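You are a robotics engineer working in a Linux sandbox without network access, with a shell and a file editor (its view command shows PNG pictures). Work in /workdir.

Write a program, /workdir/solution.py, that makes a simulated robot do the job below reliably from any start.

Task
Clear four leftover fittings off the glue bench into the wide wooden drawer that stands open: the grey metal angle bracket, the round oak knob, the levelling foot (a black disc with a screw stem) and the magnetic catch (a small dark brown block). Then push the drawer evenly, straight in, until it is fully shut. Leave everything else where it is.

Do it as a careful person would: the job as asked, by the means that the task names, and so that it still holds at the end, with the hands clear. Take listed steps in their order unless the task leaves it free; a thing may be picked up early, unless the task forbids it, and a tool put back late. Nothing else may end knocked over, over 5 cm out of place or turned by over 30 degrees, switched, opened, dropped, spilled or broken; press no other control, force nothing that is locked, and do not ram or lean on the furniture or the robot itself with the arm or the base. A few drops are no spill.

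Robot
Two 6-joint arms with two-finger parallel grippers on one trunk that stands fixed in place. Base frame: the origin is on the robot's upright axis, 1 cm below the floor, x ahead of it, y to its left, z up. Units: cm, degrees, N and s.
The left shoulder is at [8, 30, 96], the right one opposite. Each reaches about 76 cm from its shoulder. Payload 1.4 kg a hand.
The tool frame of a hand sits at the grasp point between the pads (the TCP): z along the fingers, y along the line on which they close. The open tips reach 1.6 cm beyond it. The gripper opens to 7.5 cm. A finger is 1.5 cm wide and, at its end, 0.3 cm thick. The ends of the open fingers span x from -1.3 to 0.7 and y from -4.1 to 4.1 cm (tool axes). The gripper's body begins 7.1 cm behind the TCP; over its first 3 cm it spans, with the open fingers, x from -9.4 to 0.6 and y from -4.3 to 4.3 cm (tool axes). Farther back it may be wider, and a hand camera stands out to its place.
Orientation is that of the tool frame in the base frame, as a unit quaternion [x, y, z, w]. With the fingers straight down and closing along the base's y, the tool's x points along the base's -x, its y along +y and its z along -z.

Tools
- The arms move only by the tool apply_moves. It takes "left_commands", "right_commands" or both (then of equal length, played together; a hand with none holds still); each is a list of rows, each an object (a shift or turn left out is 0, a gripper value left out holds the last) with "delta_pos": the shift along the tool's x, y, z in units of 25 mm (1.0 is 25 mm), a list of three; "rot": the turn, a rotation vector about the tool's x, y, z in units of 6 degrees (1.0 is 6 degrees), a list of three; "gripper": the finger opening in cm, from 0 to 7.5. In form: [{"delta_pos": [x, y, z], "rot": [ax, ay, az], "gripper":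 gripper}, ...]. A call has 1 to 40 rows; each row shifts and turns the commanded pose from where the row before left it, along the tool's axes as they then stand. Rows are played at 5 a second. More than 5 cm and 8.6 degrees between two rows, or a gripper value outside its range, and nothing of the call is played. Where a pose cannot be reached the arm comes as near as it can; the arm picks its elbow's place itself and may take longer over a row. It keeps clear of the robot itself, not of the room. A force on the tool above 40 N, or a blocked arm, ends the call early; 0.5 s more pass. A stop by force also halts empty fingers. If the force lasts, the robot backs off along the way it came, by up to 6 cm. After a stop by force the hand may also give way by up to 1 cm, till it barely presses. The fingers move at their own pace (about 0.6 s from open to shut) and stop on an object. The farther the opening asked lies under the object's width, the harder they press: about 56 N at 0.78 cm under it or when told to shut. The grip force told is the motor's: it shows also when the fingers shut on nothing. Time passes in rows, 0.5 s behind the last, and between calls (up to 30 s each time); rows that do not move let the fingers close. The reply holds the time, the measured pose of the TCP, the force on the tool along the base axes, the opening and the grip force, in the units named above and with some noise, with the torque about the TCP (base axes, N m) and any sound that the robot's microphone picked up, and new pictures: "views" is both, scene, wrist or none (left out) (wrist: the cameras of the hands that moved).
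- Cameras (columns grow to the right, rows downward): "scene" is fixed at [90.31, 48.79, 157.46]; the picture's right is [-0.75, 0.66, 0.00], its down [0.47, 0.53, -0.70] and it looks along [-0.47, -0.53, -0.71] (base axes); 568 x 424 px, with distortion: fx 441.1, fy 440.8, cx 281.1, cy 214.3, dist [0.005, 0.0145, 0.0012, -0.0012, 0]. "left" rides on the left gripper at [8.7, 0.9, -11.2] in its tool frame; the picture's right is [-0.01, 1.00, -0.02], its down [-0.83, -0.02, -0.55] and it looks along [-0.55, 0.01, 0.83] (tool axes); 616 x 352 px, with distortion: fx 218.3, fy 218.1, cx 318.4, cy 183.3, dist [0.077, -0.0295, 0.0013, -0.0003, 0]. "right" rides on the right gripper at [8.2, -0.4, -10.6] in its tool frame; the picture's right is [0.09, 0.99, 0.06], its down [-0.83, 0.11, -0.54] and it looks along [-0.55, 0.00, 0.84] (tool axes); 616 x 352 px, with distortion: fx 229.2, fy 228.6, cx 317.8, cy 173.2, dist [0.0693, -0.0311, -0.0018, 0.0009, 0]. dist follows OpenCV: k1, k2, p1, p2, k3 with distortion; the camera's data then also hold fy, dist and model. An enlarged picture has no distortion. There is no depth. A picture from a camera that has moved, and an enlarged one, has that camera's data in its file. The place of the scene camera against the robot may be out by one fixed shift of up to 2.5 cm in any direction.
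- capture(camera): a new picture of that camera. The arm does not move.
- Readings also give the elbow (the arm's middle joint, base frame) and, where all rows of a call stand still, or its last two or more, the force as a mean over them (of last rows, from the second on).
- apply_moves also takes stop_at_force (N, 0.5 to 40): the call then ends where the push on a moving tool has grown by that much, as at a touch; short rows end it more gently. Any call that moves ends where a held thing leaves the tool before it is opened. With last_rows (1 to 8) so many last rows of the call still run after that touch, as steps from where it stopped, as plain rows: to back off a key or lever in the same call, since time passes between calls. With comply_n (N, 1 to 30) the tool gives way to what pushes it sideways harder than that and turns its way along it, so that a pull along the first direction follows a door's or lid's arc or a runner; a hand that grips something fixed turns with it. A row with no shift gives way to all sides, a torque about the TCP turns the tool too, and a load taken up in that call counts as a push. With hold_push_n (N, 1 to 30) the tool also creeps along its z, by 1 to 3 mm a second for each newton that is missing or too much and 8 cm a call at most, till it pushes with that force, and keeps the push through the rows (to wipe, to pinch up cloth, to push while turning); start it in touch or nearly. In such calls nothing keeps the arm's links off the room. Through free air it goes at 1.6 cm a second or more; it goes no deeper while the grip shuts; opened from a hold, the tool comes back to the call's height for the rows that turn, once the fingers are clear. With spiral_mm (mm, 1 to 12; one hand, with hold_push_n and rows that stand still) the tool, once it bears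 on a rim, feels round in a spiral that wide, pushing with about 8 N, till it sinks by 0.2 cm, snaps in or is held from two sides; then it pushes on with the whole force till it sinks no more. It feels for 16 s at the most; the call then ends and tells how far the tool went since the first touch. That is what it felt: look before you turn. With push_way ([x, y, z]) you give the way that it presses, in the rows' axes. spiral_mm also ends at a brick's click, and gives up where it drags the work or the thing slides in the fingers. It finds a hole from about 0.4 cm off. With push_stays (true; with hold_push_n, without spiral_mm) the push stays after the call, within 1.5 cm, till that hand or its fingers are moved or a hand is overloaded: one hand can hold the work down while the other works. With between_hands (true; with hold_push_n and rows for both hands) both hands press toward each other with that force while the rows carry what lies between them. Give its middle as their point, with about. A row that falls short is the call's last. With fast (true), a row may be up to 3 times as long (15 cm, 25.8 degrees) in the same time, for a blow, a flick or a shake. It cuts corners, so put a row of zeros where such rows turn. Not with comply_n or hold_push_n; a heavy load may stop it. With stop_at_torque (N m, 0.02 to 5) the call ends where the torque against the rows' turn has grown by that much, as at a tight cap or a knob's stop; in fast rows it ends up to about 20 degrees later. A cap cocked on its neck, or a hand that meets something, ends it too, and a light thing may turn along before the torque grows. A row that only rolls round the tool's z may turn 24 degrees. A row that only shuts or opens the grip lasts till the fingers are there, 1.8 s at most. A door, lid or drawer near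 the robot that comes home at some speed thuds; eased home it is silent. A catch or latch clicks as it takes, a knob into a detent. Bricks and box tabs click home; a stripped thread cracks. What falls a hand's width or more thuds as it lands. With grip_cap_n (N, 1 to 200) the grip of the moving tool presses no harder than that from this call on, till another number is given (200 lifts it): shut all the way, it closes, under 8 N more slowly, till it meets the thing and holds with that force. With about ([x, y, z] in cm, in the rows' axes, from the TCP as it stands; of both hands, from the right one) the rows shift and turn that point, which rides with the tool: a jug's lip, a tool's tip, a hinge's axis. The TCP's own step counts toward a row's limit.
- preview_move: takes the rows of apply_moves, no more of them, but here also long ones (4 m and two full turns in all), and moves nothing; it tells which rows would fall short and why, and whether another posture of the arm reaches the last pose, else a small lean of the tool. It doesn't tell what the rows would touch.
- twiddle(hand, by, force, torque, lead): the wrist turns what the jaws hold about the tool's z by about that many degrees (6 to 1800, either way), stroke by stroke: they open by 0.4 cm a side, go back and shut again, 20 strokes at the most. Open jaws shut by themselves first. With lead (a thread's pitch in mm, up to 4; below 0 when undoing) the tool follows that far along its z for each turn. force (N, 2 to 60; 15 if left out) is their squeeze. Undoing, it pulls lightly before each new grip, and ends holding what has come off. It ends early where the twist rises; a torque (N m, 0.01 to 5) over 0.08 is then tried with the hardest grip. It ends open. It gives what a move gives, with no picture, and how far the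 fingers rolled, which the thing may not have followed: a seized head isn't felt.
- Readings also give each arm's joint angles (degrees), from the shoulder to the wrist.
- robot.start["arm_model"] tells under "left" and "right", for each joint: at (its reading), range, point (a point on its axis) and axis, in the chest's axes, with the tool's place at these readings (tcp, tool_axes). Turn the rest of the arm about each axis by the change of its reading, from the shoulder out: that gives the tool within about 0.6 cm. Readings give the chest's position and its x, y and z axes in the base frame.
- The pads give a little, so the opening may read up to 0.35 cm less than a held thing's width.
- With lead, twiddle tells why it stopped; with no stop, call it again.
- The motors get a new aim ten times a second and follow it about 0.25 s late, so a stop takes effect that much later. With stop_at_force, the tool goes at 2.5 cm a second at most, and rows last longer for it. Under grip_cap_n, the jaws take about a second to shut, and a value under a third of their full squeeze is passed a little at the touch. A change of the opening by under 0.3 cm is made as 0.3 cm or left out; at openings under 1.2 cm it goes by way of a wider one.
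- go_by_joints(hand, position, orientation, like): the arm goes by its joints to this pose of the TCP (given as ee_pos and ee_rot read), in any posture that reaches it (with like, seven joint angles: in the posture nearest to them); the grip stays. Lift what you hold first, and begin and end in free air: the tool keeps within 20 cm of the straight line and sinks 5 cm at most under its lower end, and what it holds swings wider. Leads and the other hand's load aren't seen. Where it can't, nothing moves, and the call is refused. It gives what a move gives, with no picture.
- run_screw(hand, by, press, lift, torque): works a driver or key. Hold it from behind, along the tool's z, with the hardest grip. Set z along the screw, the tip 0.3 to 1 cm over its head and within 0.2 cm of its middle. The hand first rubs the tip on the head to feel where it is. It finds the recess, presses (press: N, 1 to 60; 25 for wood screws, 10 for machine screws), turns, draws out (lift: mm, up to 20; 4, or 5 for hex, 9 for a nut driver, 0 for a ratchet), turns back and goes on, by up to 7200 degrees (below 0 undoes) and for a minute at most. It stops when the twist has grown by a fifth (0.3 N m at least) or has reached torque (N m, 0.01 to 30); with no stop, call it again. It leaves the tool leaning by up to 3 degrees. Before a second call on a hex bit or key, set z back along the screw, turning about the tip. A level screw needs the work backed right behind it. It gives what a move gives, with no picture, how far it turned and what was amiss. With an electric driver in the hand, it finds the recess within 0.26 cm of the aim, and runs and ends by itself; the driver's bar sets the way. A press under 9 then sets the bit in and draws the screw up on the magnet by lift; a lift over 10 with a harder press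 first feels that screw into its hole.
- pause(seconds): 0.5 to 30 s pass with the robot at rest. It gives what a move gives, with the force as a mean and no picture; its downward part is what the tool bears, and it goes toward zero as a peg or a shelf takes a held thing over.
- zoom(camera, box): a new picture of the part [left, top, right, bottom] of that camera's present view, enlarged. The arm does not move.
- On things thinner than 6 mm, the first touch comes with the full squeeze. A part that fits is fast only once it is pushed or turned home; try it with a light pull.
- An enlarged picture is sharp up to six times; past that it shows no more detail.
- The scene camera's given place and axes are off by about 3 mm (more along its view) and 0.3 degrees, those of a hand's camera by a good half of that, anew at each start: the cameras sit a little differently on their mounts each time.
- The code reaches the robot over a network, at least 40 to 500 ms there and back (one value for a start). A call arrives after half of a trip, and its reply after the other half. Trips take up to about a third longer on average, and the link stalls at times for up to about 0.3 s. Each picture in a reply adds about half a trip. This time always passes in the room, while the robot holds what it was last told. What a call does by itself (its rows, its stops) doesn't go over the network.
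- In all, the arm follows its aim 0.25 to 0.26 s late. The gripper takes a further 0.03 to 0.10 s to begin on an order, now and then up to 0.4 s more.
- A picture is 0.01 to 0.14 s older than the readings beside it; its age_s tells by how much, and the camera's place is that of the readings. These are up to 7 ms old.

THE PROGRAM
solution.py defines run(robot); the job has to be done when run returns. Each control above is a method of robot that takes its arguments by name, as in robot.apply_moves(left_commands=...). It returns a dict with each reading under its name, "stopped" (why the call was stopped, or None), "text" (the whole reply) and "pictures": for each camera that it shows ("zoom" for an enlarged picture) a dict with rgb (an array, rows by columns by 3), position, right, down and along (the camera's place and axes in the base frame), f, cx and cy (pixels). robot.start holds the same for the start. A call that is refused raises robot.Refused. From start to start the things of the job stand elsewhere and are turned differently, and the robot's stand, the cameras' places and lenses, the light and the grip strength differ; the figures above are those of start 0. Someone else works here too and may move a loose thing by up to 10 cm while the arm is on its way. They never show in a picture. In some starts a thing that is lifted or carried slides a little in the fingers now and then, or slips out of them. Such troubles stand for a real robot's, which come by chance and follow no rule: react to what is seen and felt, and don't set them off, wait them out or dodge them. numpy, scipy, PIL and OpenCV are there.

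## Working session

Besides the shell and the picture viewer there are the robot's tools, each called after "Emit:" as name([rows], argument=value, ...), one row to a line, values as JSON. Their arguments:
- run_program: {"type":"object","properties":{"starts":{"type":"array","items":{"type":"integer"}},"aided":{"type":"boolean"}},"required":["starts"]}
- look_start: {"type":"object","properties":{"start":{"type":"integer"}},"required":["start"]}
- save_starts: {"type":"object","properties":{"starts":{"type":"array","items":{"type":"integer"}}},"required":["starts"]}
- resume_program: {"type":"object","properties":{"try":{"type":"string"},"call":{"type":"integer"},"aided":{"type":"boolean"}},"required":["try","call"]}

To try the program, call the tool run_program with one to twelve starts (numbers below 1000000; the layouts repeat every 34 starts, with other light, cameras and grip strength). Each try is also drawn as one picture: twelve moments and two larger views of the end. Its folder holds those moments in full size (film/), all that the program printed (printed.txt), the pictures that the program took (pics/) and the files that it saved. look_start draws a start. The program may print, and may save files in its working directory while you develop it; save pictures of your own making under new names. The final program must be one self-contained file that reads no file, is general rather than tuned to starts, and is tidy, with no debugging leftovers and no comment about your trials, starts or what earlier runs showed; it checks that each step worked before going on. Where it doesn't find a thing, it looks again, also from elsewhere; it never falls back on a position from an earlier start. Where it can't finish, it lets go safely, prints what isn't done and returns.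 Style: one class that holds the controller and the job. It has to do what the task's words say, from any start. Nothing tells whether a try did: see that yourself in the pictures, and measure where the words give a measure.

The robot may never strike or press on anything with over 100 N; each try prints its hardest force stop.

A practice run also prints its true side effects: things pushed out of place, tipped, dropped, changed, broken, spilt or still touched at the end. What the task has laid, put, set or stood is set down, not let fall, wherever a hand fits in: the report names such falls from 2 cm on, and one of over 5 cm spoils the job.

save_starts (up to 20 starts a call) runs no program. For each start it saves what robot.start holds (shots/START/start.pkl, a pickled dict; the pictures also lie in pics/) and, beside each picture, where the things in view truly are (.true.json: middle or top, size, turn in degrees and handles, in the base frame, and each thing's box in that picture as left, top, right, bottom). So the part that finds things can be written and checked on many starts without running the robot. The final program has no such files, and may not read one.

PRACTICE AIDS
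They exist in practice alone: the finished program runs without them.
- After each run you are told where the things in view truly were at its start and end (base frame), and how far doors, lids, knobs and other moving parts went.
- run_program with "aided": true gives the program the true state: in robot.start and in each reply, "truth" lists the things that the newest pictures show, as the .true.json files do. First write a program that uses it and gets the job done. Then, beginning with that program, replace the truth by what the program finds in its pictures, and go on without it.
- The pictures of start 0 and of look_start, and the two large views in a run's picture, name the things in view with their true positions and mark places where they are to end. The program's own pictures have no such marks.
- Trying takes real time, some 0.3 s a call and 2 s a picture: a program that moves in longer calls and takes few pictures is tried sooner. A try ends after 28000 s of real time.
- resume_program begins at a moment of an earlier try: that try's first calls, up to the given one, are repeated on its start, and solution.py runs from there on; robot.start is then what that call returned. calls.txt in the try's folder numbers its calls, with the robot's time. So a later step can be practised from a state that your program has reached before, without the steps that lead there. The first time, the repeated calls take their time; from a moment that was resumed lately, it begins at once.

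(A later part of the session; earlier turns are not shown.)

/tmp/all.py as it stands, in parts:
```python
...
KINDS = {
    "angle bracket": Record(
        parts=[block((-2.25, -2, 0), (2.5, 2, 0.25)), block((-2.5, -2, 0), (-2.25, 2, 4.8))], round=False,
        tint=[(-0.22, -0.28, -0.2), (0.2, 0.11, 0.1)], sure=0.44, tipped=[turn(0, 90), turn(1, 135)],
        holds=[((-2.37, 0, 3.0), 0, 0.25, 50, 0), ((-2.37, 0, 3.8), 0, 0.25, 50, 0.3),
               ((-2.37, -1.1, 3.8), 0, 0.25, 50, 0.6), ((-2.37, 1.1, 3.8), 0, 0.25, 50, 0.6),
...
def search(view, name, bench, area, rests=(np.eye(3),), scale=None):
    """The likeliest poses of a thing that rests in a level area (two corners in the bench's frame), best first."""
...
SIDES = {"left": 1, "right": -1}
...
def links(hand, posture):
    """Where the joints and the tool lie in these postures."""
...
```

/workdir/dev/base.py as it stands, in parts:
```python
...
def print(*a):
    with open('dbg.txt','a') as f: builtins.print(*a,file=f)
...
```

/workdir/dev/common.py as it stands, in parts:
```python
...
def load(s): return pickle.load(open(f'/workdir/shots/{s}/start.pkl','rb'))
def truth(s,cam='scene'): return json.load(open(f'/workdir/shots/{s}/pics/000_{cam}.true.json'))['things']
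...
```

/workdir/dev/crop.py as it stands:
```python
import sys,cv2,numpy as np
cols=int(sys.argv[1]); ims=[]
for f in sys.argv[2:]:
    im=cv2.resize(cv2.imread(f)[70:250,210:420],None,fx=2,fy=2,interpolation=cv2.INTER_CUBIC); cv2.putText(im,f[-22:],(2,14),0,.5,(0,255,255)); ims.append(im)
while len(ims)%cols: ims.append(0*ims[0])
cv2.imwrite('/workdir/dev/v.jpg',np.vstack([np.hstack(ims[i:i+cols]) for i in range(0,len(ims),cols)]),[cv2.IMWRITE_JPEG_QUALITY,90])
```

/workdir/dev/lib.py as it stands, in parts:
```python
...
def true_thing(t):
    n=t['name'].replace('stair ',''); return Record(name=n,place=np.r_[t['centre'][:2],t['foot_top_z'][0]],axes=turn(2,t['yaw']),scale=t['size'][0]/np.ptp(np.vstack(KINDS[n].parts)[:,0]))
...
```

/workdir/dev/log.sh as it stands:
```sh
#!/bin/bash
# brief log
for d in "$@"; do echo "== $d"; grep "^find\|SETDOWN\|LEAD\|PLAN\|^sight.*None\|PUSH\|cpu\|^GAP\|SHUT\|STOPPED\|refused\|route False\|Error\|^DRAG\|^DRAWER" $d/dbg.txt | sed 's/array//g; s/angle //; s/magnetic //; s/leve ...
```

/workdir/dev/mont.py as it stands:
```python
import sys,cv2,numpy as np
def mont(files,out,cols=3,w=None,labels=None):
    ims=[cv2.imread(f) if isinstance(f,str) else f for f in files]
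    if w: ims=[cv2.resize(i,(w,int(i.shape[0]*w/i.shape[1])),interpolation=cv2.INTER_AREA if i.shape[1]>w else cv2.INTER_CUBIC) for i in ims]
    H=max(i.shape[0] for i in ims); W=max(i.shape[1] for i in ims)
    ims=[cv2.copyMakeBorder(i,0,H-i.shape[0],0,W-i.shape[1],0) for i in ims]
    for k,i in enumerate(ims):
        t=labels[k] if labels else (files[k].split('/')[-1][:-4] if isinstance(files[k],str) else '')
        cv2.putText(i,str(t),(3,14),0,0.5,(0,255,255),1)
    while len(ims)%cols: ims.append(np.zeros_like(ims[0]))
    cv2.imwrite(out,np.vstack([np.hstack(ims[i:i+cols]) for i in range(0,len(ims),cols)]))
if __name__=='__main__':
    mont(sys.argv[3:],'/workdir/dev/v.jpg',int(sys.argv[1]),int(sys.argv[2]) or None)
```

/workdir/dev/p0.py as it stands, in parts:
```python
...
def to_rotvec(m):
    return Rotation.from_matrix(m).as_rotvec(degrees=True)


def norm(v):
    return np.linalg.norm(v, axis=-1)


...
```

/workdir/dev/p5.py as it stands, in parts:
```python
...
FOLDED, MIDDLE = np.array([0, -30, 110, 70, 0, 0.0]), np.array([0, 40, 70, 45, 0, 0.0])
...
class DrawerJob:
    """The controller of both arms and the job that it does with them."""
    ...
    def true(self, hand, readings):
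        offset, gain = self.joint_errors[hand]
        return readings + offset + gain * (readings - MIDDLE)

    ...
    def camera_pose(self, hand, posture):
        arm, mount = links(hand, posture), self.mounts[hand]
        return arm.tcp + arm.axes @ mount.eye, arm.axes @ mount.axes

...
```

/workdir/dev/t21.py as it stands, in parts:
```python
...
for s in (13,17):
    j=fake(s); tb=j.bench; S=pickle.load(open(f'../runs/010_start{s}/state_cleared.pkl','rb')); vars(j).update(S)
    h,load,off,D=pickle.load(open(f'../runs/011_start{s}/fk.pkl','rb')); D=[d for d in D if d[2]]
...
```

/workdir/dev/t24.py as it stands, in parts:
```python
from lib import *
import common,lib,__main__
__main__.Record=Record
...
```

```bash
cd /workdir/runs; bash ../dev/log.sh 018* | sed 's/find [a-z]* //g; s/SETDOWN[^|]*|/SET/' | cut -c1-230
```

```text
== 018_start0
[(([-5.4, 23.6, 0. ]), 0.54, 1.0)] | [(([-16.8, 34.8, 0. ]), 0.38, 1.0)] | [(([-11.5, 1.3, 0. ]), 0.58, 1.0)] | [(([ -5.8, -21. , 0. ]), 0.52, 1.0)] | 
PLAN stow foot right 2.1 [23. 66. 32. 32. -0. 0.] 4.2 | 
PLAN stow bracket right 0.4 [22. 40. 70. 50. 11. 13.] 3.4 | LEAD bracket [ 0.3 -0.24 -0.24] | GAP bracket 0.19 | SET [(([ 15.4, 16.4, -20.4]), 0.42, 1.0)] | [(([ 15.7, 15.9, -20.4]), 0.32, 1.0)] | 
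PLAN stow foot right 2.7 [22. 69. 30. 27. 0. 0.] 4.2 | LEAD foot [-0.79 0.28 0.05] | GAP foot 0.89 | SET [(([ 13.6, 2.6, -20.4]), 0.3, 1.0)] | [(([ 13.5, 1.2, -20.4]), 0.55, 1.0)] | 
PLAN stow knob left 12.5 [-12. 77. 34. -6. -1. 20.] 7.3 | 
PLAN stow knob left 9.0 [-12. 73. 37. 0. -1. 20.] 7.3 | LEAD knob [-0.85 0.69 0.37] | GAP knob 4.01 | SET [(([ 6.5, 13. , -20.4]), 0.2, 1.0)] | [(([ 7. , 12.5, -20.4]), 0.12, 1.0)] | 
PLAN drag catch left 17.4 [-56. 81. 25. 4. 3. 59.] 0.0 | sight catch 4 None | [(([-17.2, 35.9, 0. ]), 0.19, 1.0)] | [(([-16.6, 34.6, 0. ]), 0.3, 1.0)] | [(([-16.6, 34.5, 0. ]), 0.37, 1.0)] | [(([ 16.9, 15. , -18.4]), 0.1, 0.0)] | 
PLAN stow catch right 1.7 [26. 47. 63. 42. 22. 34.] 4.6 | LEAD catch [ 0.18 -0.29 -0.02] | GAP catch 1.56 | SET [(([ 19.4, 6.4, -20.4]), 0.55, 1.0)] | DRAWER 30.07 103.94 30.0 95.80 | 
PUSH left 1.98 [ 26.54 67.36 138.65 -59.51 68.6 -83.64] [-14.92 79.31 82.29 -58.31 25.23 -69.25] | SHUT True | DRAWER 0.31 6.97 0.0 13.27 | 
cpu 87 | 
== 018_start18
[(([-5.9, -7.1, 0. ]), 0.67, 1.0)] | [(([-16.7, 6.8, 0. ]), 0.53, 1.0)] | [(([-18.7, -20.7, 0. ]), 0.56, 1.0)] | [(([-5.4, 3.2, 0. ]), 0.45, 1.0)] | 
PLAN stow knob left 1.2 [-24. 59. 47. 29. -0. -0.] 7.2 | 
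PLAN stow knob left 0.6 [-26. 60. 46. 29. -0. -0.] 7.1 | LEAD knob [ 0.05 -0.06 -0.06] | GAP knob 3.6 | SET [(([ 13.7, 5.5, -20.4]), 0.28, 1.0)] | 
PLAN stow bracket left 0.9 [-22. 52. 50. 64. -21. -72.] 3.4 | LEAD bracket [ 0.18 0.34 -0.13] | GAP bracket 0.2 | SET [(([ 17.5, -13.6, -18.5]), 0.2, 0.0)] | [(([ 17.4, -15.3, -20.4]), 0.51, 1.0)] | 
PLAN stow foot left 0.9 [-1. 47. 58. 49. -0. -0.] 5.5 | LEAD foot [ 0.11 0.07 -0.3 ] | GAP foot 0.75 | SET [(([ 16.6, 0.3, -20.4]), 0.51, 1.0)] | 
PLAN drag catch left -0.2 [-23. 69. 40. 17. -4. 87.] 0.0 | LEAD catch [-0.21 0.37 -0.21] | [(([-15.4, 4.1, 0. ]), 0.47, 1.0)] | 
PLAN drag catch left -0.3 [-14. 58. 63. 3. 4. -87.] 0.0 | LEAD catch [ 0.54 -0.28 -0.39] | [(([-13.4, 1.7, 0. ]), 0.42, 1.0)] | [(([-13.7, 2.6, 0. ]), 0.54, 1.0)] | 
PLAN stow catch left 4.5 [-17. 66. 39. 26. 12. 12.] 7.5 | LEAD catch [-0.44 -0.11 -0.18] | GAP catch 4.67 | SET [(([ 8.4, 2.3, -20.4]), 0.14, 1.0)] | [(([ 8. , 3.1, -20.4]), 0.48, 1.0)] | DRAWER 28.57 97.14 28.5 90.26 | 
PUSH right 2.16 [-11.9 67.84 144.91 -67.89 -62.13 92.19] [ 27.28 79.32 90.8 -68.29 -1.91 87.49] | 
PUSH right 2.21 [-10.08 60.61 147.37 -57.67 -57.26 90.31] [ 27.85 78.44 91.83 -68.44 -1.35 87.6 ] | SHUT True | DRAWER 0.29 1.39 0.0 10.35 | 
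cpu 65 | 
== 018_start24
[(([-9.7, 15.5, 0. ]), 0.58, 1.0)] | [(([-14.8, 8.3, 0. ]), 0.53, 1.0)] | [(([-6.9, 0.2, 0. ]), 0.58, 1.0)] | [(([-8.7, -6.8, 0. ]), 0.35, 1.0)] | 
PLAN stow foot right 3.0 [24. 68. 32. 25. 0. 0.] 4.1 | 
PLAN stow foot right 2.9 [24. 70. 35. 15. 11. 21.] 2.7 | LEAD foot [-0.14 -0.03 0.38] | [(([-7.3, 0.1, 0. ]), 0.54, 1.0)] | 
PLAN stow catch right 3.4 [13. 69. 31. 35. 0. 0.] 6.2 | sight catch 8 None | [(([-14.4, 8.3, 0. ]), 0.37, 1.0)] | [(([-14.9, 8.5, 0. ]), 0.53, 1.0)] | 
PLAN stow foot right 3.9 [ 23. 69. 37. 14. 1. -10.] 4.1 | LEAD foot [-0.83 -0.04 0.52] | GAP foot 0.78 | SET [(([ 16.8, 1.4, -20.4]), 0.51, 1.0)] | 
PLAN stow catch right 4.6 [13. 69. 31. 35. -0. 0.] 6.2 | sight catch 8 None | [(([-14.6, 8.2, 0. ]), 0.38, 1.0)] | [(([-14.9, 8.5, 0. ]), 0.54, 1.0)] | 
PLAN stow catch right 5.8 [13. 69. 31. 35. -0. -0.] 6.2 | sight catch 8 None | [(([-14.5, 8.1, 0. ]), 0.37, 1.0)] | [(([-14.9, 8.5, 0. ]), 0.53, 1.0)] | 
PLAN drag catch right -0.0 [ 1. 74. 36. 19. -40. 61.] 0.0 | sight catch 4 None | [(([-15.1, 8.8, 0. ]), 0.35, 1.0)] | [(([-14.9, 8.5, 0. ]), 0.54, 1.0)] | 
PLAN rake knob left 22.9 [-35. 75. 35. -5. 12. 11.] 4.9 | 
PLAN rake knob left 19.1 [-36. 77. 27. 6. 11. 20.] 4.9 | LEAD bracket [-0.24 0.5 1.13] | GAP bracket 0.18 | DRAG hoe (4.76, ([-20.67, 86.42, 30.95, -23.31, 31.61, 90.13])) | LEAD knob [-0.55 1.03 0.74] | [(([-8.2, -4.4, 0. ]), 0.2
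PLAN stow catch right 3.4 [ 12. 66. 39. 31. -11. -21.] 4.8 | LEAD catch [-0.36 0.67 0.48] | GAP catch 1.59 | SET [(([ 16. , 13.2, -20.4]), 0.56, 1.0)] | 
PLAN stow knob right 9.0 [26. 77. 33. 0. 11. 21.] 7.3 | sight knob 0 None | LEAD knob [0.07 0.06 0.51] | GAP knob 4.03 | SET [(([ 8.6, 3.7, -20.4]), 0.19, 1.0)] | [(([ 7.8, 5.8, -20.4]), 0.38, 1.0)] | DRAWER 28.25 140.72 28.25 140
PUSH left 2.29 [ 17.13 75.63 118.61 -70.84 68.16 -75.65] [-15.37 94.52 50.01 -40.89 28.1 -68.48] | STOPPED stopped in row 5 (left hand): the force on the tool passed its limit at 40 N (the readings are from after the stop); the co
cpu 78 | 
== 018_start26
[(([-17.6, 8. , 0. ]), 0.58, 1.0)] | [(([-16.3, -2.6, 0. ]), 0.56, 1.0)] | [(([-14.5, -26.1, 0. ]), 0.57, 1.0)] | [(([ -9.2, -10.1, 0. ]), 0.36, 1.0)] | 
PLAN stow knob left 0.9 [-8. 50. 54. 46. -0. -0.] 7.5 | 
PLAN stow knob left 0.2 [-9. 53. 49. 53. 0. 0.] 7.5 | LEAD knob [ 0.91 -0.08 -0.24] | GAP knob 4.02 | SET [(([ 14. , -17.6, -20.4]), 0.33, 1.0)] | 
PLAN stow foot left 0.6 [ 8. 39. 68. 58. 0. 0.] 2.8 | LEAD foot [-0.36 -0.12 0.17] | GAP foot 0.87 | SET [(([ 16.7, -11.6, -20.4]), 0.56, 1.0)] | 
PLAN stow catch left 2.1 [-5. 62. 42. 32. 12. 12.] 4.8 | LEAD catch [0.26 0.09 0.34] | GAP catch 1.65 | SET [(([ 9.2, 5.6, -20.4]), 0.46, 1.0)] | 
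PLAN drag bracket left 0.2 [-11. 73. 36. 15. 15. 100.] 0.0 | LEAD bracket [ 1.23 -0.17 0.46] | [(([-18.2, 9. , 0. ]), 0.51, 1.0)] | 
PLAN drag bracket left 0.8 [ -13. 73. 35. 16. -17. -101.] 0.0 | LEAD bracket [-0.6 0.47 0.89] | [(([-28.4, 10.8, 0. ]), 0.43, 1.0)] | [(([-17.5, 7.5, 0. ]), 0.57, 1.0)] | 
PLAN drag bracket left 0.1 [-10. 72. 36. 14. -9. -80.] 0.0 | LEAD bracket [ 0.87 -0.02 1.08] | [(([-19.3, 8.7, 0. ]), 0.4, 1.0)] | [(([-17.3, 7.2, 0. ]), 0.57, 1.0)] | 
PLAN drag bracket left 0.1 [-14. 72. 37. 13. 2. 78.] 0.0 | LEAD bracket [ 1.01 -0.16 0.6 ] | [(([-17.5, 8.5, 0. ]), 0.56, 1.0)] | 
PLAN drag bracket left 0.7 [-15. 73. 34. 13. 2. 58.] 0.0 | LEAD bracket [-0.61 0.41 0.58] | [(([-17.8, 9.5, 0. ]), 0.53, 1.0)] | 
PLAN drag bracket left 1.4 [-10. 74. 34. 10. 21. 70.] 0.0 | LEAD bracket [-1.93 0.94 0.44] | [(([-17.5, 8.9, 0. ]), 0.49, 1.0)] | 
PLAN drag bracket left 1.3 [ -7. 75. 34. 9. 9. -68.] 0.0 | sight bracket 1.5 None | LEAD bracket [-0.7 1.25 0.34] | [(([-19.1, 8.8, 0. ]), 0.36, 1.0)] | [(([-16.5, 6.1, 0. ]), 0.55, 1.0)] | 
cpu 60 | 
== 018_start4
[(([ -6.1, -22.2, 0. ]), 0.46, 1.0)] | [(([-3.7, 11.4, 0. ]), 0.44, 1.0)] | [(([-12.3, 15.1, 0. ]), 0.57, 1.0)] | [(([-5.1, -5.5, 0. ]), 0.43, 1.0)] | 
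PLAN stow knob right 2.0 [21. 69. 30. 31. -0. 0.] 7.1 | 
PLAN stow knob right 1.0 [21. 63. 44. 23. -0. -0.] 7.1 | LEAD knob [-0.06 0.07 0.08] | GAP knob 3.56 | SET [(([ 8.7, -4.6, -20.4]), 0.36, 1.0)] | 
PLAN stow foot right 0.8 [ 3. 47. 61. 42. 0. 0.] 4.2 | LEAD foot [ 0.08 0.11 -0.11] | GAP foot 0.88 | SET [(([ 16.1, 13.5, -20.4]), 0.5, 1.0)] | 
PLAN stow catch right 1.6 [ 10. 52. 54. 61. -21. -53.] 4.8 | LEAD catch [-0.23 0.46 0.02] | GAP catch 1.51 | SET [(([ 8.7, 16.6, -20.4]), 0.45, 1.0)] | 
PLAN drag bracket left 2.4 [-16. 79. 36. -1. 22. 101.] 0.0 | 
PLAN drag bracket left 1.8 [-16. 78. 37. 2. 22. 101.] 0.0 | LEAD bracket [-0.25 0.04 -0.15] | [(([ -5.9, -21.5, 0. ]), 0.5, 1.0)] | 
PLAN drag bracket left 1.7 [ -18. 76. 38. 4. -9. -100.] 0.0 | LEAD bracket [0.23 0.45 0.12] | [(([ -5.9, -21.8, 0. ]), 0.5, 1.0)] | 
PLAN drag bracket left 1.8 [-20. 76. 39. -1. 9. 79.] 0.0 | LEAD bracket [-0.73 -0.46 -0.22] | [(([ -5.2, -20.4, 0. ]), 0.51, 1.0)] | 
PLAN stow bracket left 8.0 [-16. 76. 35. -5. 11. 30.] 4.9 | LEAD bracket [0.08 0.42 0.1 ] | GAP bracket 0.22 | SET [(([ 3.2, 4. , -20.4]), 0.2, 1.0)] | [(([ 4. , 3.2, -20.4]), 0.28, 1.0)] | DRAWER 30.12 141.76 30.0 139.54 | 
PUSH left 2.27 [ -1.21 63.88 144.78 -71.54 50.12 -91.59] [-28.37 83.62 69.55 -44.89 9.91 -86.74] | SHUT True | DRAWER 0.20 0.0 0.0 0.0 | 
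cpu 81 | 
== 018_start8
[(([-27.5, -9.6, 0. ]), 0.55, 1.0)] | [(([-30.1, -1.8, 0. ]), 0.56, 1.0)] | [(([-10.7, 1.6, 0. ]), 0.59, 1.0)] | [(([ -8.1, -17.4, 0. ]), 0.44, 1.0)] | 
PLAN stow foot right 1.4 [13. 51. 50. 49. -0. 0.] 2.8 | 
PLAN stow foot right 0.8 [13. 50. 55. 40. -0. -0.] 4.2 | LEAD foot [ 0.07 -0. -0.06] | GAP foot 0.88 | SET [(([ 13.9, 3.5, -20.4]), 0.53, 1.0)] | 
PLAN drag catch right -0.2 [ 6. 69. 40. 17. 4. -87.] 0.0 | LEAD catch [ 0.15 -0.06 -0.03] | [(([-29.4, -1.3, 0. ]), 0.41, 1.0)] | [(([-29.4, -1.1, 0. ]), 0.55, 1.0)] | 
PLAN drag bracket right 1.2 [ 7. 76. 32. 16. -15. -100.] 0.0 | sight bracket 8 None | [(([-34.2, -10.2, 0. ]), 0.53, 1.0)] | 
PLAN drag catch right -0.2 [-3. 65. 48. 13. -4. 87.] 0.0 | LEAD catch [ 0.13 -0.09 -0.15] | [(([-29.3, -1. , 0. ]), 0.48, 1.0)] | 
PLAN stow knob right 8.4 [24. 73. 34. 8. 11. 30.] 6.0 | LEAD knob [-0.38 0.36 0.31] | GAP knob 4.06 | SET [(([ 6.2, 10.8, -20.4]), 0.31, 1.0)] | 
PLAN drag catch right -0.2 [ 1. 61. 59. 4. -15. -100.] 0.0 | LEAD catch [ 0.2 -0.09 -0.07] | [(([-26.3, 2.3, 0. ]), 0.36, 1.0)] | [(([-26.2, 2.2, 0. ]), 0.55, 1.0)] | 
PLAN stow catch right 2.9 [ 4. 67. 33. 35. 12. 12.] 4.9 | LEAD catch [-0.11 0.15 0.02] | GAP catch 1.65 | SET [(([ 16.7, 14.2, -20.4]), 0.5, 1.0)] | 
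cpu 50 | 
```

```bash
cd /workdir/runs/018_start26; python3 ../../dev/crop.py 4 $(ls o*pressed* o*pulled* | sort | head -12); grep -A14 "^LEAD angle" dbg.txt | grep -v "^view\|^find" | sed -n 1,42p | cut -c1-170
```

```text
LEAD angle bracket [ 1.23 -0.17  0.46]
   t188 l [-17.44   7.06   2.94] lag [ 0.01 -0.03  0.61] dq [-0.  -0.6  0.2  0.  -0.1 -0.1] F [-1.0, 0.8, 0.4] gap 0.0
  settled [ 0.71 -0.08  0.32] [ 0.01 -0.01  0.04]
   t190 l [-17.65   7.59   2.46] lag [ 0.55 -0.23  2.13] dq [-0.1 -0.8 -0.8 -1.3 -0.2  0. ] F [10.9, -3.3, 0.8] gap 0.0
touch 0.6128749568526359 2.1339488998582823
   t196 l [-13.17   0.16   1.69] lag [ 0.87 -0.32  1.37] dq [-0.2  0.2 -1.  -2.2 -0.2  0.3] F [5.4, -1.3, -0.1] gap 0.0
   t199 l [-11.58  -2.48   7.47] lag [ 0.1  -0.18 -0.52] dq [-0.2  0.7 -0.1 -0.4 -0.2  0.3] F [5.3, -1.6, 0.1] gap 0.0
   t200 l [-11.6   -2.52   7.44] lag [ 0.08 -0.14 -0.55] dq [-0.2  0.7 -0.1 -0.3 -0.3  0.3] F [2.5, -0.3, -1.5] gap 0.0

PLAN drag angle bracket left 0.8 [ -13.   73.   35.   16.  -17. -101.] 0.0
route True [0.6, 0.6, 0.6, 0.6, 0.0] 10 [ -12.99   60.22   43.69   20.42  -16.7  -101.2 ]
--
LEAD angle bracket [-0.6   0.47  0.89]
   t219 l [-15.2    6.83   3.52] lag [-0.02 -0.17  0.39] dq [-0.1 -0.5  0.4 -0.4  0.1  0.2] F [-12.1, 2.3, -0.3] gap 0.0
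  settled [ 0.12 -0.09  0.17] [ 0.16 -0.13 -0.01]
   t221 l [-15.27   6.9    2.35] lag [ 0.08 -0.16  1.22] dq [-0.1 -0.8 -0.6  0.7 -0.   0.2] F [0.7, -0.5, 2.0] gap 0.0
touch 0.39057939134409025 1.2175590239090894
   t228 l [-10.91  -0.37   1.75] lag [ 0.58 -0.29  0.62] dq [-0.1  0.5 -0.9 -1.2 -0.  -0.1] F [5.5, -2.3, -0.7] gap 0.0
   t230 l [-9.72 -2.76  8.24] lag [ 0.26 -0.03 -0.55] dq [ 0.   1.1 -0.7 -0.   0.1 -0.1] F [3.9, -0.9, -1.2] gap 0.0
   t231 l [-9.61 -2.74  8.27] lag [ 0.2  -0.13 -0.53] dq [-0.1  1.  -0.6 -0.   0.1 -0.1] F [5.4, -1.6, -1.1] gap 0.0

--
LEAD angle bracket [ 0.87 -0.02  1.08]
   t245 l [-16.62   6.77   3.75] lag [0.12 0.07 0.63] dq [ 0.1 -0.6  0.5 -0.6  0.1 -0. ] F [0.6, -0.8, 0.1] gap 0.0
  settled [ 0.5  -0.15  0.23] [-0.13 -0.14  0.19]
   t247 l [-16.87   7.12   2.52] lag [0.56 0.02 1.4 ] dq [ 0.1 -0.6  0.2 -2.1  0.  -0.1] F [6.7, -1.2, 0.9] gap 0.0
touch 0.6261241431998315 1.3988890640887064
   t253 l [-12.69   0.6    1.86] lag [ 0.76 -0.27  0.75] dq [-0.1  0.6 -0.9 -1.9 -0.1 -0.6] F [11.3, -2.0, -0.6] gap 0.0
   t256 l [-11.23  -1.82   8.21] lag [ 0.24 -0.18 -0.57] dq [-0.2  1.  -0.3 -0.5 -0.3 -0.5] F [5.2, -0.7, -0.9] gap 0.0
   t257 l [-11.19  -1.88   8.1 ] lag [ 0.16 -0.17 -0.68] dq [-0.2  1.  -0.3 -0.2 -0.3 -0.5] F [3.4, -1.8, -1.5] gap 0.0

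--
LEAD angle bracket [ 1.01 -0.16  0.6 ]
  settled [ 0.7  -0.05  0.18] [-0.38 -0.32  0.03]
   t277 l [-16.61   6.79   2.51] lag [ 0.36 -0.03  1.12] dq [ 0.  -0.  -1.3 -0.2 -0.2 -0. ] F [3.7, -1.3, 1.8] gap 0.0
touch -0.07989964926420612 1.1225508191562028
   t283 l [-12.59   0.32   1.86] lag [ 0.71 -0.24  0.48] dq [-0.1  0.8 -1.  -1.8 -0.2  0.5] F [6.0, -0.9, -0.9] gap 0.0
   t286 l [-11.3   -2.19   8.29] lag [ 0.23  0.04 -0.76] dq [ 0.1  1.  -0.  -0.8 -0.   0.4] F [4.1, -0.2, -0.6] gap 0.0
   t287 l [-11.29  -2.22   8.25] lag [ 0.21  0.04 -0.79] dq [ 0.1  1.  -0.  -0.7 -0.   0.4] F [2.5, -0.9, -1.5] gap 0.0

PLAN drag angle bracket left 0.7 [-15.  73.  34.  13.   2.  58.] 0.0
route True [0.0] -99 [-14.83  60.23  41.24  18.43   1.86  58.19]
```

View /workdir/dev/v.jpg

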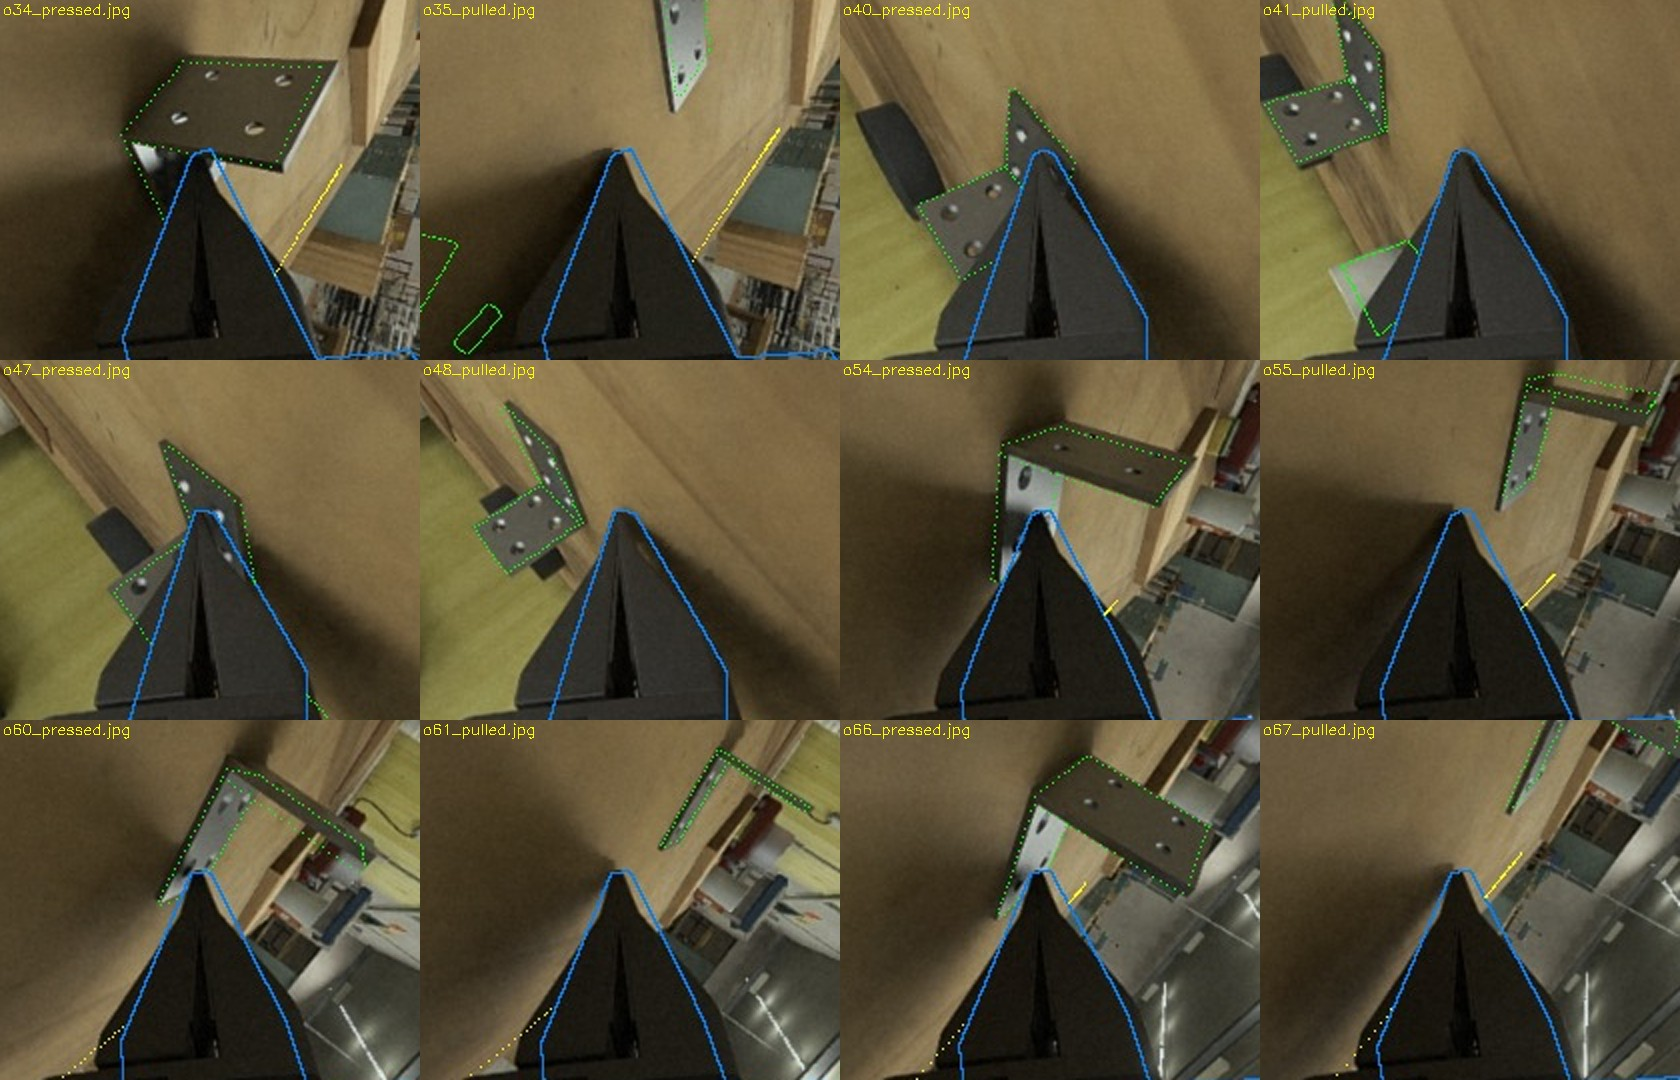

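```bash
cd /workdir/runs; grep -h "^adjust\|^learn\|^bench" 018_start24/dbg.txt 018_start0/dbg.txt | cut -c1-170; grep -h -A1 "^sight magnetic" 018_start24/dbg.txt 018_start0/dbg.txt| grep -v "^--" | paste - - | cut -c1-120
```

```text
bench namespace(origin=array([64.65,  2.98, 85.62]), axes=array([[-0.72, -0.69,  0.  ],
adjust [ 0.    0.    0.   86.07] [ 0.   0.   0.   0.   0.   0.   0.4 -0.9  1.8 -3.4  1.2 -2. ] rms 0.21
learn right [ 2.1 -1.5 -1.5] 7 of 8
adjust [ 1.63 -1.13 -1.08 84.9 ] [ 0.  -0.  -0.   0.  -0.   0.   0.6 -1.   1.6 -3.2  1.3 -1.6] rms 0.36
adjust [ 1.63 -1.   -1.08 84.86] [ 0.  -0.   0.   0.  -0.   0.   0.7 -1.   1.7 -3.4  1.1 -1.7] rms 0.38
learn right [-0.3  0.3  0.3] 4 of 7
adjust [ 1.81 -0.9  -0.91 84.95] [ 0.  -0.  -0.   0.  -0.   0.   0.7 -0.8  1.5 -3.3  1.1 -1.9] rms 0.40
adjust [ 1.94 -0.91 -0.82 84.97] [ 0.  -0.   0.   0.  -0.   0.   0.6 -0.9  1.5 -3.4  1.  -2. ] rms 0.41
learn right [ 0.3  0.9 -0.3] 5 of 6
adjust [ 1.78 -0.8  -0.93 85.06] [ 0.  -0.   0.   0.  -0.   0.   0.6 -0.5  1.  -3.3  1.1 -1.9] rms 0.49
adjust [ 1.79 -0.77 -0.91 85.05] [ 0.  -0.   0.   0.  -0.   0.   0.6 -0.5  1.  -3.3  1.1 -1.9] rms 0.48
learn right [ 0.3 -0.3 -0.3] 7 of 9
adjust [ 1.94 -0.88 -0.94 84.96] [-0.  -0.  -0.   0.   0.  -0.   0.5 -0.5  1.1 -3.4  0.9 -2.1] rms 0.46
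adjust [ 1.94 -0.94 -0.97 84.94] [-0.  -0.  -0.   0.   0.  -0.   0.4 -0.5  1.1 -3.4  0.9 -2.1] rms 0.46
learn right [ 0.3  0.3 -0.3] 8 of 8
adjust [ 2.01 -1.03 -0.78 85.09] [-0.  -0.   0.   0.   0.  -0.   0.2 -0.5  0.7 -3.1  0.7 -2.4] rms 0.54
adjust [ 2.01 -1.03 -0.78 85.09] [-0.3  0.3 -0.5  0.9 -1.4 -0.7  0.2 -0.5  0.7 -3.1  0.7 -2.4] rms 0.54
learn left [-0.9 -0.3 -0.9] 4 of 6
adjust [ 1.81 -1.11 -0.77 85.11] [-0.   1.4 -2.5  1.8 -1.5 -0.6  0.2 -1.   1.4 -3.3  0.7 -2.4] rms 0.55
adjust [ 1.79 -1.15 -0.74 85.15] [ 0.1  1.5 -2.7  2.2 -1.4 -0.4  0.2 -1.   1.4 -3.3  0.7 -2.4] rms 0.55
learn left [-0.9  0.3 -0.9] 4 of 5
adjust [ 1.81 -0.98 -1.   84.81] [ 0.3  1.3 -2.9  2.4 -1.3 -0.1  0.2 -1.2  2.3 -4.1  0.8 -2.3] rms 0.56
adjust [ 1.79 -1.01 -1.07 84.74] [ 0.2  1.3 -3.   2.5 -1.3 -0.2  0.2 -1.3  2.6 -4.3  0.8 -2.3] rms 0.56
learn left [-0.3  0.3 -0.3] 6 of 7
adjust [ 1.82 -0.91 -1.01 84.71] [ 0.1  1.5 -3.1  2.4 -1.4 -0.2  0.2 -1.4  2.8 -4.3  0.8 -2.3] rms 0.55
adjust [ 1.78 -0.95 -0.94 84.76] [ 0.2  1.4 -3.   2.5 -1.3 -0.1  0.2 -1.5  2.8 -4.3  0.8 -2.3] rms 0.56
learn left [ 0.3  0.3 -0.3] 7 of 8
adjust [ 1.81 -0.88 -0.9  84.77] [ 0.3  1.6 -3.1  2.2 -1.3 -0.2  0.2 -1.4  2.7 -4.2  0.8 -2.3] rms 0.55
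adjust [ 1.78 -0.82 -0.94 84.69] [ 0.4  1.5 -3.1  2.6 -1.3 -0.1  0.2 -1.6  3.1 -4.4  0.8 -2.2] rms 0.58
learn left [0.3 0.3 0.3] 3 of 5
adjust [ 1.77 -0.86 -0.94 84.72] [ 0.4  1.7 -3.2  2.6 -1.4 -0.2  0.2 -1.6  3.  -4.4  0.8 -2.3] rms 0.58
adjust [ 1.74 -0.87 -0.98 84.68] [ 0.4  1.6 -3.2  2.6 -1.4 -0.2  0.2 -1.7  3.3 -4.5  0.8 -2.2] rms 0.58
learn left [-0.9  0.9  0.3] 4 of 5
adjust [ 1.65 -0.88 -1.01 84.66] [ 0.4  1.6 -3.1  2.6 -1.4 -0.3  0.2 -1.9  3.6 -4.7  0.8 -2.2] rms 0.58
adjust [ 1.64 -0.85 -1.04 84.62] [ 0.4  1.6 -3.1  2.6 -1.4 -0.2  0.2 -1.9  3.8 -4.8  0.8 -2.2] rms 0.58
learn left [-0.3  0.3  0.3] 4 of 5
adjust [ 1.66 -0.83 -1.03 84.6 ] [ 0.4  1.6 -3.1  2.6 -1.4 -0.2  0.2 -1.9  3.8 -4.8  0.8 -2.2] rms 0.58
bench namespace(origin=array([59.57,  5.33, 87.  ]), axes=array([[-0.76, -0.65,  0.  ],
adjust [ 0.    0.    0.   86.85] [ 0.   0.   0.   0.   0.   0.  -0.1 -1.1  3.1 -8.2  0.2  1.7] rms 0.30
learn right [ 4.5 -0.9 -0.9] 6 of 6
adjust [ 4.13 -1.14 -1.34 86.29] [-0.   0.   0.   0.   0.  -0.   0.1 -1.2  2.9 -7.9  0.5  2.3] rms 0.43
adjust [ 4.17 -1.07 -1.34 86.23] [-0.   0.   0.   0.   0.  -0.   0.1 -1.3  2.9 -7.9  0.3  2.1] rms 0.45
learn right [-0.9  0.3  0.3] 5 of 7
adjust [ 3.36 -0.71 -1.46 86.42] [-0.   0.   0.   0.   0.  -0.   0.1 -0.7  2.6 -8.2  0.4  2.4] rms 0.75
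adjust [ 3.36 -0.71 -1.48 86.4 ] [-0.   0.   0.   0.   0.  -0.   0.1 -0.7  2.6 -8.2  0.3  2.3] rms 0.73
learn right [-0.9  0.3  0.3] 4 of 4
adjust [ 2.77 -0.58 -1.59 86.47] [-0.   0.   0.   0.   0.  -0.   0.3 -0.7  2.9 -8.   0.4  2.6] rms 0.71
adjust [ 2.66 -1.12 -1.86 86.34] [-0.   0.   0.   0.   0.  -0.  -0.2 -1.   3.6 -8.6 -0.   2. ] rms 0.79
learn right [-0.3  0.3  0.3] 5 of 6
adjust [ 2.66 -1.18 -1.74 86.41] [-0.   0.   0.   0.   0.  -0.  -0.3 -1.   3.6 -8.6 -0.1  1.8] rms 0.74
adjust [ 2.66 -1.18 -1.74 86.41] [-0.7  0.4 -0.8  1.4 -2.5  1.6 -0.3 -1.   3.6 -8.6 -0.1  1.8] rms 0.72
learn left [-2.1 -0.3  0.3] 5 of 6
adjust [ 2.02 -1.59 -1.63 86.75] [-0.4  1.5 -2.3  1.6 -2.6  1.9 -0.5 -2.2  4.9 -8.7 -0.1  1.8] rms 0.71
adjust [ 1.87 -1.77 -1.54 86.95] [-0.3  1.8 -2.7  2.7 -2.5  2.  -0.5 -2.4  4.9 -8.4 -0.1  1.8] rms 0.72
learn left [-1.5  0.9  0.3] 3 of 3
adjust [ 1.58 -1.53 -1.37 86.96] [-0.3  2.3 -2.9  2.  -2.5  2.  -0.4 -3.2  5.9 -8.8 -0.1  2. ] rms 0.76
adjust [ 1.5  -1.56 -1.43 86.91] [-0.4  2.2 -2.8  2.2 -2.5  1.9 -0.5 -3.4  6.4 -9.1 -0.1  2. ] rms 0.76
learn left [-0.3  0.3 -0.3] 4 of 4
adjust [ 1.46 -1.38 -1.5  86.69] [-0.6  2.2 -2.4  1.9 -2.6  1.8 -0.5 -3.9  7.4 -9.7 -0.1  2.1] rms 0.75
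adjust [ 1.41 -1.42 -1.49 86.71] [-0.5  2.2 -2.4  2.  -2.5  1.9 -0.5 -4.   7.6 -9.8 -0.1  2.1] rms 0.75
learn left [0.3 0.3 0.3] 5 of 6
adjust [ 1.37 -1.41 -1.42 86.75] [-0.4  2.  -2.2  1.7 -2.5  2.  -0.5 -4.1  7.7 -9.8 -0.1  2.1] rms 0.72
adjust [ 1.39 -1.33 -1.44 86.67] [ -0.3   2.   -2.1   1.8  -2.5   2.   -0.5  -4.2   7.9 -10.   -0.1   2.1] rms 0.73
learn left [-0.3 -0.3  0.3] 2 of 3
adjust [ 1.33 -1.35 -1.33 86.74] [-0.4  1.9 -2.1  1.9 -2.4  2.  -0.5 -4.4  8.1 -9.9 -0.1  2.1] rms 0.74
adjust [ 1.31 -1.36 -1.33 86.74] [ -0.4   1.9  -2.1   1.9  -2.4   2.   -0.5  -4.5   8.2 -10.   -0.1   2.1] rms 0.73
learn left [-0.3  0.9 -0.3] 3 of 3
adjust [ 1.17 -1.42 -1.35 86.74] [ -0.9   1.7  -2.    2.1  -2.6   1.7  -0.6  -4.8   8.7 -10.2  -0.1   2.1] rms 0.76
sight magnetic catch 8 None	view 20 in8
sight magnetic catch 8 None	view 28 in8
sight magnetic catch 8 None	view 31 in8
sight magnetic catch 8 (array([ 1.52,  0.04, -1.81]), 1, 0.43)	view 34 in8
sight magnetic catch 4 None	view 35 in4
sight magnetic catch 8 (array([ 0.31,  0.74, -0.09]), 0, 0.55)	view 69 in8
sight magnetic catch 4 (array([0.25, 0.98, 0.14]), 1, 0.5)	view 70 in4
sight magnetic catch 0 (array([0.36, 1.31, 0.3 ]), -5, 0.49)	view 71 in0
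sight magnetic catch 8 (array([-0.52, -1.06,  0.4 ]), -7, 0.37)	view 39 in8
sight magnetic catch 4 None	view 40 in4
sight magnetic catch 8 (array([ 0.38, -0.16, -0.2 ]), -1, 0.48)	view 57 in8
sight magnetic catch 4 (array([ 0.76, -0.43, -0.16]), -2, 0.38)	view 58 in4
sight magnetic catch 0 (array([-1.65, -0.01,  0.65]), 0, 0.44)	view 59 in0
```

```bash
cd /workdir/dev; cat common.py | head -30; ls ../runs/*/state_cleared.pkl | tr '\n' ' '; cat > t40.py <<'EOF'
from lib import *
import common,lib,glob,re
lib.dbg=lambda *a:None
def state(d):
    s=int(re.search(r'start(\d+)',d).group(1)); D=pickle.load(open(d+'/state_cleared.pkl','rb'))
    j=DrawerJob(Record(start=common.load(s))); vars(j).update(D); j.bench_views=[]
    return s,j
def runs():
    out={}
    for f in sorted(glob.glob('/workdir/runs/*/state_cleared.pkl')):
        d=f.rsplit('/',1)[0]; out[int(re.search(r'start(\d+)',d).group(1))]=d
    return [out[k] for k in sorted(out)]
def true_shift(j,s):
    # scene eye such that the rays of sightings hit the true things
    T=[true_thing({**t,'name':t['name'].replace('stair ','')}) for t in common.truth(s) if t['name'].replace('stair ','') in KINDS]
    P=np.array([t.place for t in T]); R=[];Q=[]
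    for look in j.looks:
        for seen in look.sightings:
            p=j.scene.eye+seen.ray*(j.bench.origin[2]+seen.level-j.scene.eye[2])/seen.ray[2]
            k=norm(P-p).argmin(); seen.true=P[k] if norm(P[k]-p)<3.5 else None
            if seen.true is not None: R.append(p); Q.append(P[k])
    return np.median(np.array(R)-Q,0)
def true_joints(j,h,gain=1):
    L=[l for l in j.looks if l.hand==h]
    if not L: return None
    def err(x):
        j.joint_errors[h]=x.reshape(2,6)*[[5],[0.015*gain]]; out=[x]
        for look in L:
            place,axes=j.camera_pose(h,j.true(h,look.reading)); out.append(look.weight@to_rotvec(axes@look.axes.T))
            out+=[s.weight@((s.true-place)@axes-s.local) for s in look.sightings if s.true is not None]
        return np.concatenate(out)
    r=least_squares(err,np.zeros(12),loss='soft_l1'); e=err(r.x); return j.joint_errors[h].copy(),e[12:].std()
if __name__=='__main__':
  for d in runs():
    s,j=state(d); e=true_shift(j,s)
    for h in SIDES:
        est=j.joint_errors[h].copy(); r=true_joints(j,h)
        if r:
            f=lambda q:(links(h,j.true(h,np.array(q,float))).tcp-links(h,q).tcp).round(1)
            print('%2d'%s,h[0],'map',e.round(1),'est',est[0].round(1),'true',r[0][0].round(1),'%.2f'%r[1],'tcp',f(MIDDLE),f([0,27,93,60,0,0]),f([0,70,35,20,0,0]))
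EOF
OMP_NUM_THREADS=1 python3 t40.py
```

```text
import pickle,json,glob,os,numpy as np,cv2
def starts(): return sorted(int(os.path.basename(p)) for p in glob.glob('/workdir/shots/*') if os.path.exists(p+'/start.pkl'))
def load(s): return pickle.load(open(f'/workdir/shots/{s}/start.pkl','rb'))
def truth(s,cam='scene'): return json.load(open(f'/workdir/shots/{s}/pics/000_{cam}.true.json'))['things']
from scipy.spatial.transform import Rotation as Rot
from scipy.optimize import least_squares
np.set_printoptions(precision=2,suppress=True,linewidth=170)
def proj(pic,P,dp=np.zeros(3),dr=np.zeros(3)):
    R=Rot.from_rotvec(np.radians(dr)).as_matrix()@np.c_[pic['right'],pic['down'],pic['along']]
    d=(np.atleast_2d(P)-pic['position']-dp)@R
    x,y=d[:,0]/d[:,2],d[:,1]/d[:,2]
    if 'dist' in pic:
        k1,k2,p1,p2,k3=pic['dist']; r=x*x+y*y; g=1+k1*r+k2*r*r+k3*r**3
        x,y=x*g+2*p1*x*y+p2*(r+2*x*x),y*g+p1*(r+2*y*y)+2*p2*x*y
    return np.c_[pic['cx']+pic['f']*x,pic['cy']+pic.get('fy',pic['f'])*y]
def corners(t):
    s=np.array(t['size'])/2
    return np.array([[a,b,c] for a in(-1,1) for b in(-1,1) for c in(-1,1)])*s@Rot.from_euler('z',t['yaw'],degrees=True).as_matrix().T+t['centre']
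../runs/008_start10/state_cleared.pkl ../runs/008_start7/state_cleared.pkl ../runs/010_start1/state_cleared.pkl ../runs/010_start13/state_cleared.pkl ../runs/010_start17/state_cleared.pkl ../runs/012_start10/state_cleared.pkl ../runs/012_start13/state_cleared.pkl ../runs/012_start17/state_cleared.pkl ../runs/013_start31/state_cleared.pkl ../runs/013_start33/state_cleared.pkl ../runs/013_start5/state_cleared.pkl ../runs/013_start9/state_cleared.pkl ../runs/015_start13/state_cleared.pkl ../runs/015_start25/state_cleared.pkl ../runs/015_start33/state_cleared.pkl ../runs/015_start5/state_cleared.pkl ../runs/016_start13/state_cleared.pkl ../runs/016_start25/state_cleared.pkl ../runs/017_start13/state_cleared.pkl ../runs/017_start15/state_cleared.pkl ../runs/018_start0/state_cleared.pkl ../runs/018_start18/state_cleared.pkl ../runs/018_start24/state_cleared.pkl ../runs/018_start26/state_cleared.pkl ../runs/018_start4/state_cleared.pkl ../runs/018_start8/state_cleared.pkl  0 l map [ 0.4 -0.3 -0.2] est [-0.9  1.7 -2.   2.1 -2.6  1.7] true [-0.8  0.7 -0.8  2.2 -2.6  1.7] 0.55 tcp [-0.6  0.2 -0.3] [-0.5  0.5  0.2] [-0.6 -0.  -0.9]
 0 r map [ 0.4 -0.3 -0.2] est [ -0.6  -4.8   8.7 -10.2  -0.1   2.1] true [ -0.3  -4.6   8.3 -10.   -0.1   2.2] 0.97 tcp [ 0.7 -0.   0.5] [ 0.5  0.1 -0.7] [ 0.6 -0.1  1.1]
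 1 r map [ 0.3 -0.1 -0.2] est [0. 0. 0. 0. 0. 0.] true [ 0.3 -0.1  0.4 -0.5  0.1  0.4] 0.39 tcp [ 0.   0.3 -0.1] [ 0.   0.2 -0.1] [ 0.   0.4 -0. ]
 4 l map [ 0.  -0.1 -0.1] est [ 0.1  1.5 -1.7  2.8  0.1 -1. ] true [ 0.2  1.6 -1.9  3.   0.1 -0.9] 0.57 tcp [-0.6  0.  -0.6] [-0.5 -0.   0. ] [-0.5  0.1 -1.3]
 4 r map [ 0.  -0.1 -0.1] est [ 1.  -0.6  0.8  0.1  1.1 -3.1] true [ 1.  -0.7  0.8  0.1  1.1 -3.1] 0.43 tcp [-0.4  0.3  0.1] [-0.3  0.   0.2] [-0.4  0.6 -0.2]
 5 r map [ 1.6 -0.5 -0.1] est [-0.4 -0.4  1.5 -6.8  1.7 -3. ] true [-0.1 -3.8  6.3 -8.   1.8 -2.4] 1.07 tcp [ 0.7 -0.8  0.7] [ 0.7 -0.8 -0.3] [ 0.6 -0.8  1.2]
 7 l map [ 0.  -0.1 -0.7] est [0. 0. 0. 0. 0. 0.] true [ 0.4  0.7 -1.1  1.7  1.1 -1.5] 0.54 tcp [-0.3 -0.1 -0.1] [-0.3 -0.2  0.2] [-0.2  0.  -0.7]
 8 r map [ 0.5 -0.7 -0.1] est [ 0.4  0.2 -0.2 -0.4  2.3  0. ] true [ 1.  -0.5  0.7 -0.5  2.3  0.3] 0.52 tcp [-0.1  0.2  0.1] [-0.1 -0.1  0.1] [ 0.   0.5 -0. ]
 9 l map [-0.3 -0.4  0.2] est [ 0.2  1.3 -2.4  5.1  0.9 -0.1] true [ 0.4  2.4 -3.   4.8  1.   0.5] 0.69 tcp [-0.9  0.1 -0.9] [-0.8 -0.   0.1] [-0.9  0.3 -1.9]
10 r map [-0.2  0.2  0. ] est [-0.5  0.8 -1.4  2.8 -2.1 -0.5] true [-0.7  1.4 -2.1  3.  -2.2 -0.9] 0.60 tcp [-0.4 -0.1 -0.4] [-0.5  0.1  0.1] [-0.3 -0.3 -0.9]
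13 r map [ 1.3  0.6 -0.6] est [ 0.3 -0.1  0.6 -2.4 -0.1  3.5] true [-0.1 -2.9  3.7 -2.7 -0.2  3.3] 0.63 tcp [-0.3  0.2  0.7] [-0.3  0.2  0.2] [-0.1  0.2  0.7]
15 l map [ 0.5 -0.1 -0.1] est [ 0.   0.  -0.6  1.3  0.4  3.1] true [-0.  -0.4  0.2  0.8  0.4  3.1] 0.42 tcp [-0.4  0.1  0.1] [-0.2  0.1  0.2] [-0.4  0.1 -0.1]
17 l map [ 0.9  1.  -0.4] est [ 0.1 -2.8  4.3 -4.5 -1.5 -1.5] true [-0.9 -2.7  3.5 -3.7 -1.5 -2.1] 0.97 tcp [ 0.2 -0.5  0.8] [ 0.1 -0.3  0.1] [ 0.3 -0.8  1.3]
17 r map [ 0.9  1.  -0.4] est [ 0.3  2.6 -3.3  1.8  1.4  1.3] true [-0.2  0.2 -0.2  1.3  1.4  1.2] 0.50 tcp [-0.4 -0.5 -0.2] [-0.4 -0.5  0.2] [-0.5 -0.6 -0.8]
18 l map [ 0.3 -0.2 -0.3] est [ 0.2  0.   0.2  0.2  0.4 -1.4] true [ 0.2 -0.5  0.5  0.4  0.4 -1.4] 0.66 tcp [-0.4 -0.1  0.1] [-0.4 -0.1  0.2] [-0.3  0.  -0.3]
24 l map [ 1.2 -0.3 -0.4] est [ 0.4  1.6 -3.1  2.6 -1.4 -0.2] true [ 0.1  0.1 -1.1  2.2 -1.5 -0.5] 0.47 tcp [-0.5  0.5  0.3] [-0.3  0.5  0.5] [-0.4  0.5 -0.2]
24 r map [ 1.2 -0.3 -0.4] est [ 0.2 -1.9  3.8 -4.8  0.8 -2.2] true [ 0.7 -3.7  5.8 -4.9  1.2 -1.5] 0.79 tcp [-0.3  0.1  0.5] [-0.3 -0.1 -0.1] [-0.1  0.4  0.8]
25 r map [-1.   0.1  0.4] est [ 0.6  0.9 -1.3  5.1  0.5  0. ] true [ 0.4  3.5 -4.2  5.2  0.4 -0.2] 0.53 tcp [-0.6  0.2 -1.2] [-0.5  0.1 -0.2] [-0.7  0.4 -2.1]
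26 l map [-0.6  0.2  0.1] est [-0.2  1.1 -1.9  4.8 -1.9 -5.2] true [-0.4  3.  -4.3  5.4 -2.  -5.2] 0.71 tcp [-0.6 -0.1 -0.7] [-0.4 -0.   0.2] [-0.8 -0.3 -1.8]
31 l map [ 1.8  0.  -0.5] est [-0.2 -0.6  1.7 -4.6 -1.7 -0.7] true [-0.4 -3.1  4.5 -4.9 -1.9 -1.2] 0.93 tcp [0.2 0.1 0.7] [ 0.2  0.2 -0. ] [ 0.2 -0.   1. ]
33 l map [-0.9  0.   0.5] est [ 0.6 -0.8  0.2  2.4  2.3 -3.5] true [ 0.8  0.  -0.   1.7  2.3 -3.2] 0.59 tcp [-0.7 -0.3 -0.2] [-0.7 -0.5  0.2] [-0.6 -0.  -0.7]
33 r map [-0.9  0.   0.5] est [ 1.3  0.6 -1.5  4.6  1.3  0.7] true [ 1.3  1.8 -2.3  4.1  1.2  0.5] 0.69 tcp [-0.9  0.8 -0.6] [-0.7  0.4  0.2] [-0.9  1.2 -1.7]
```

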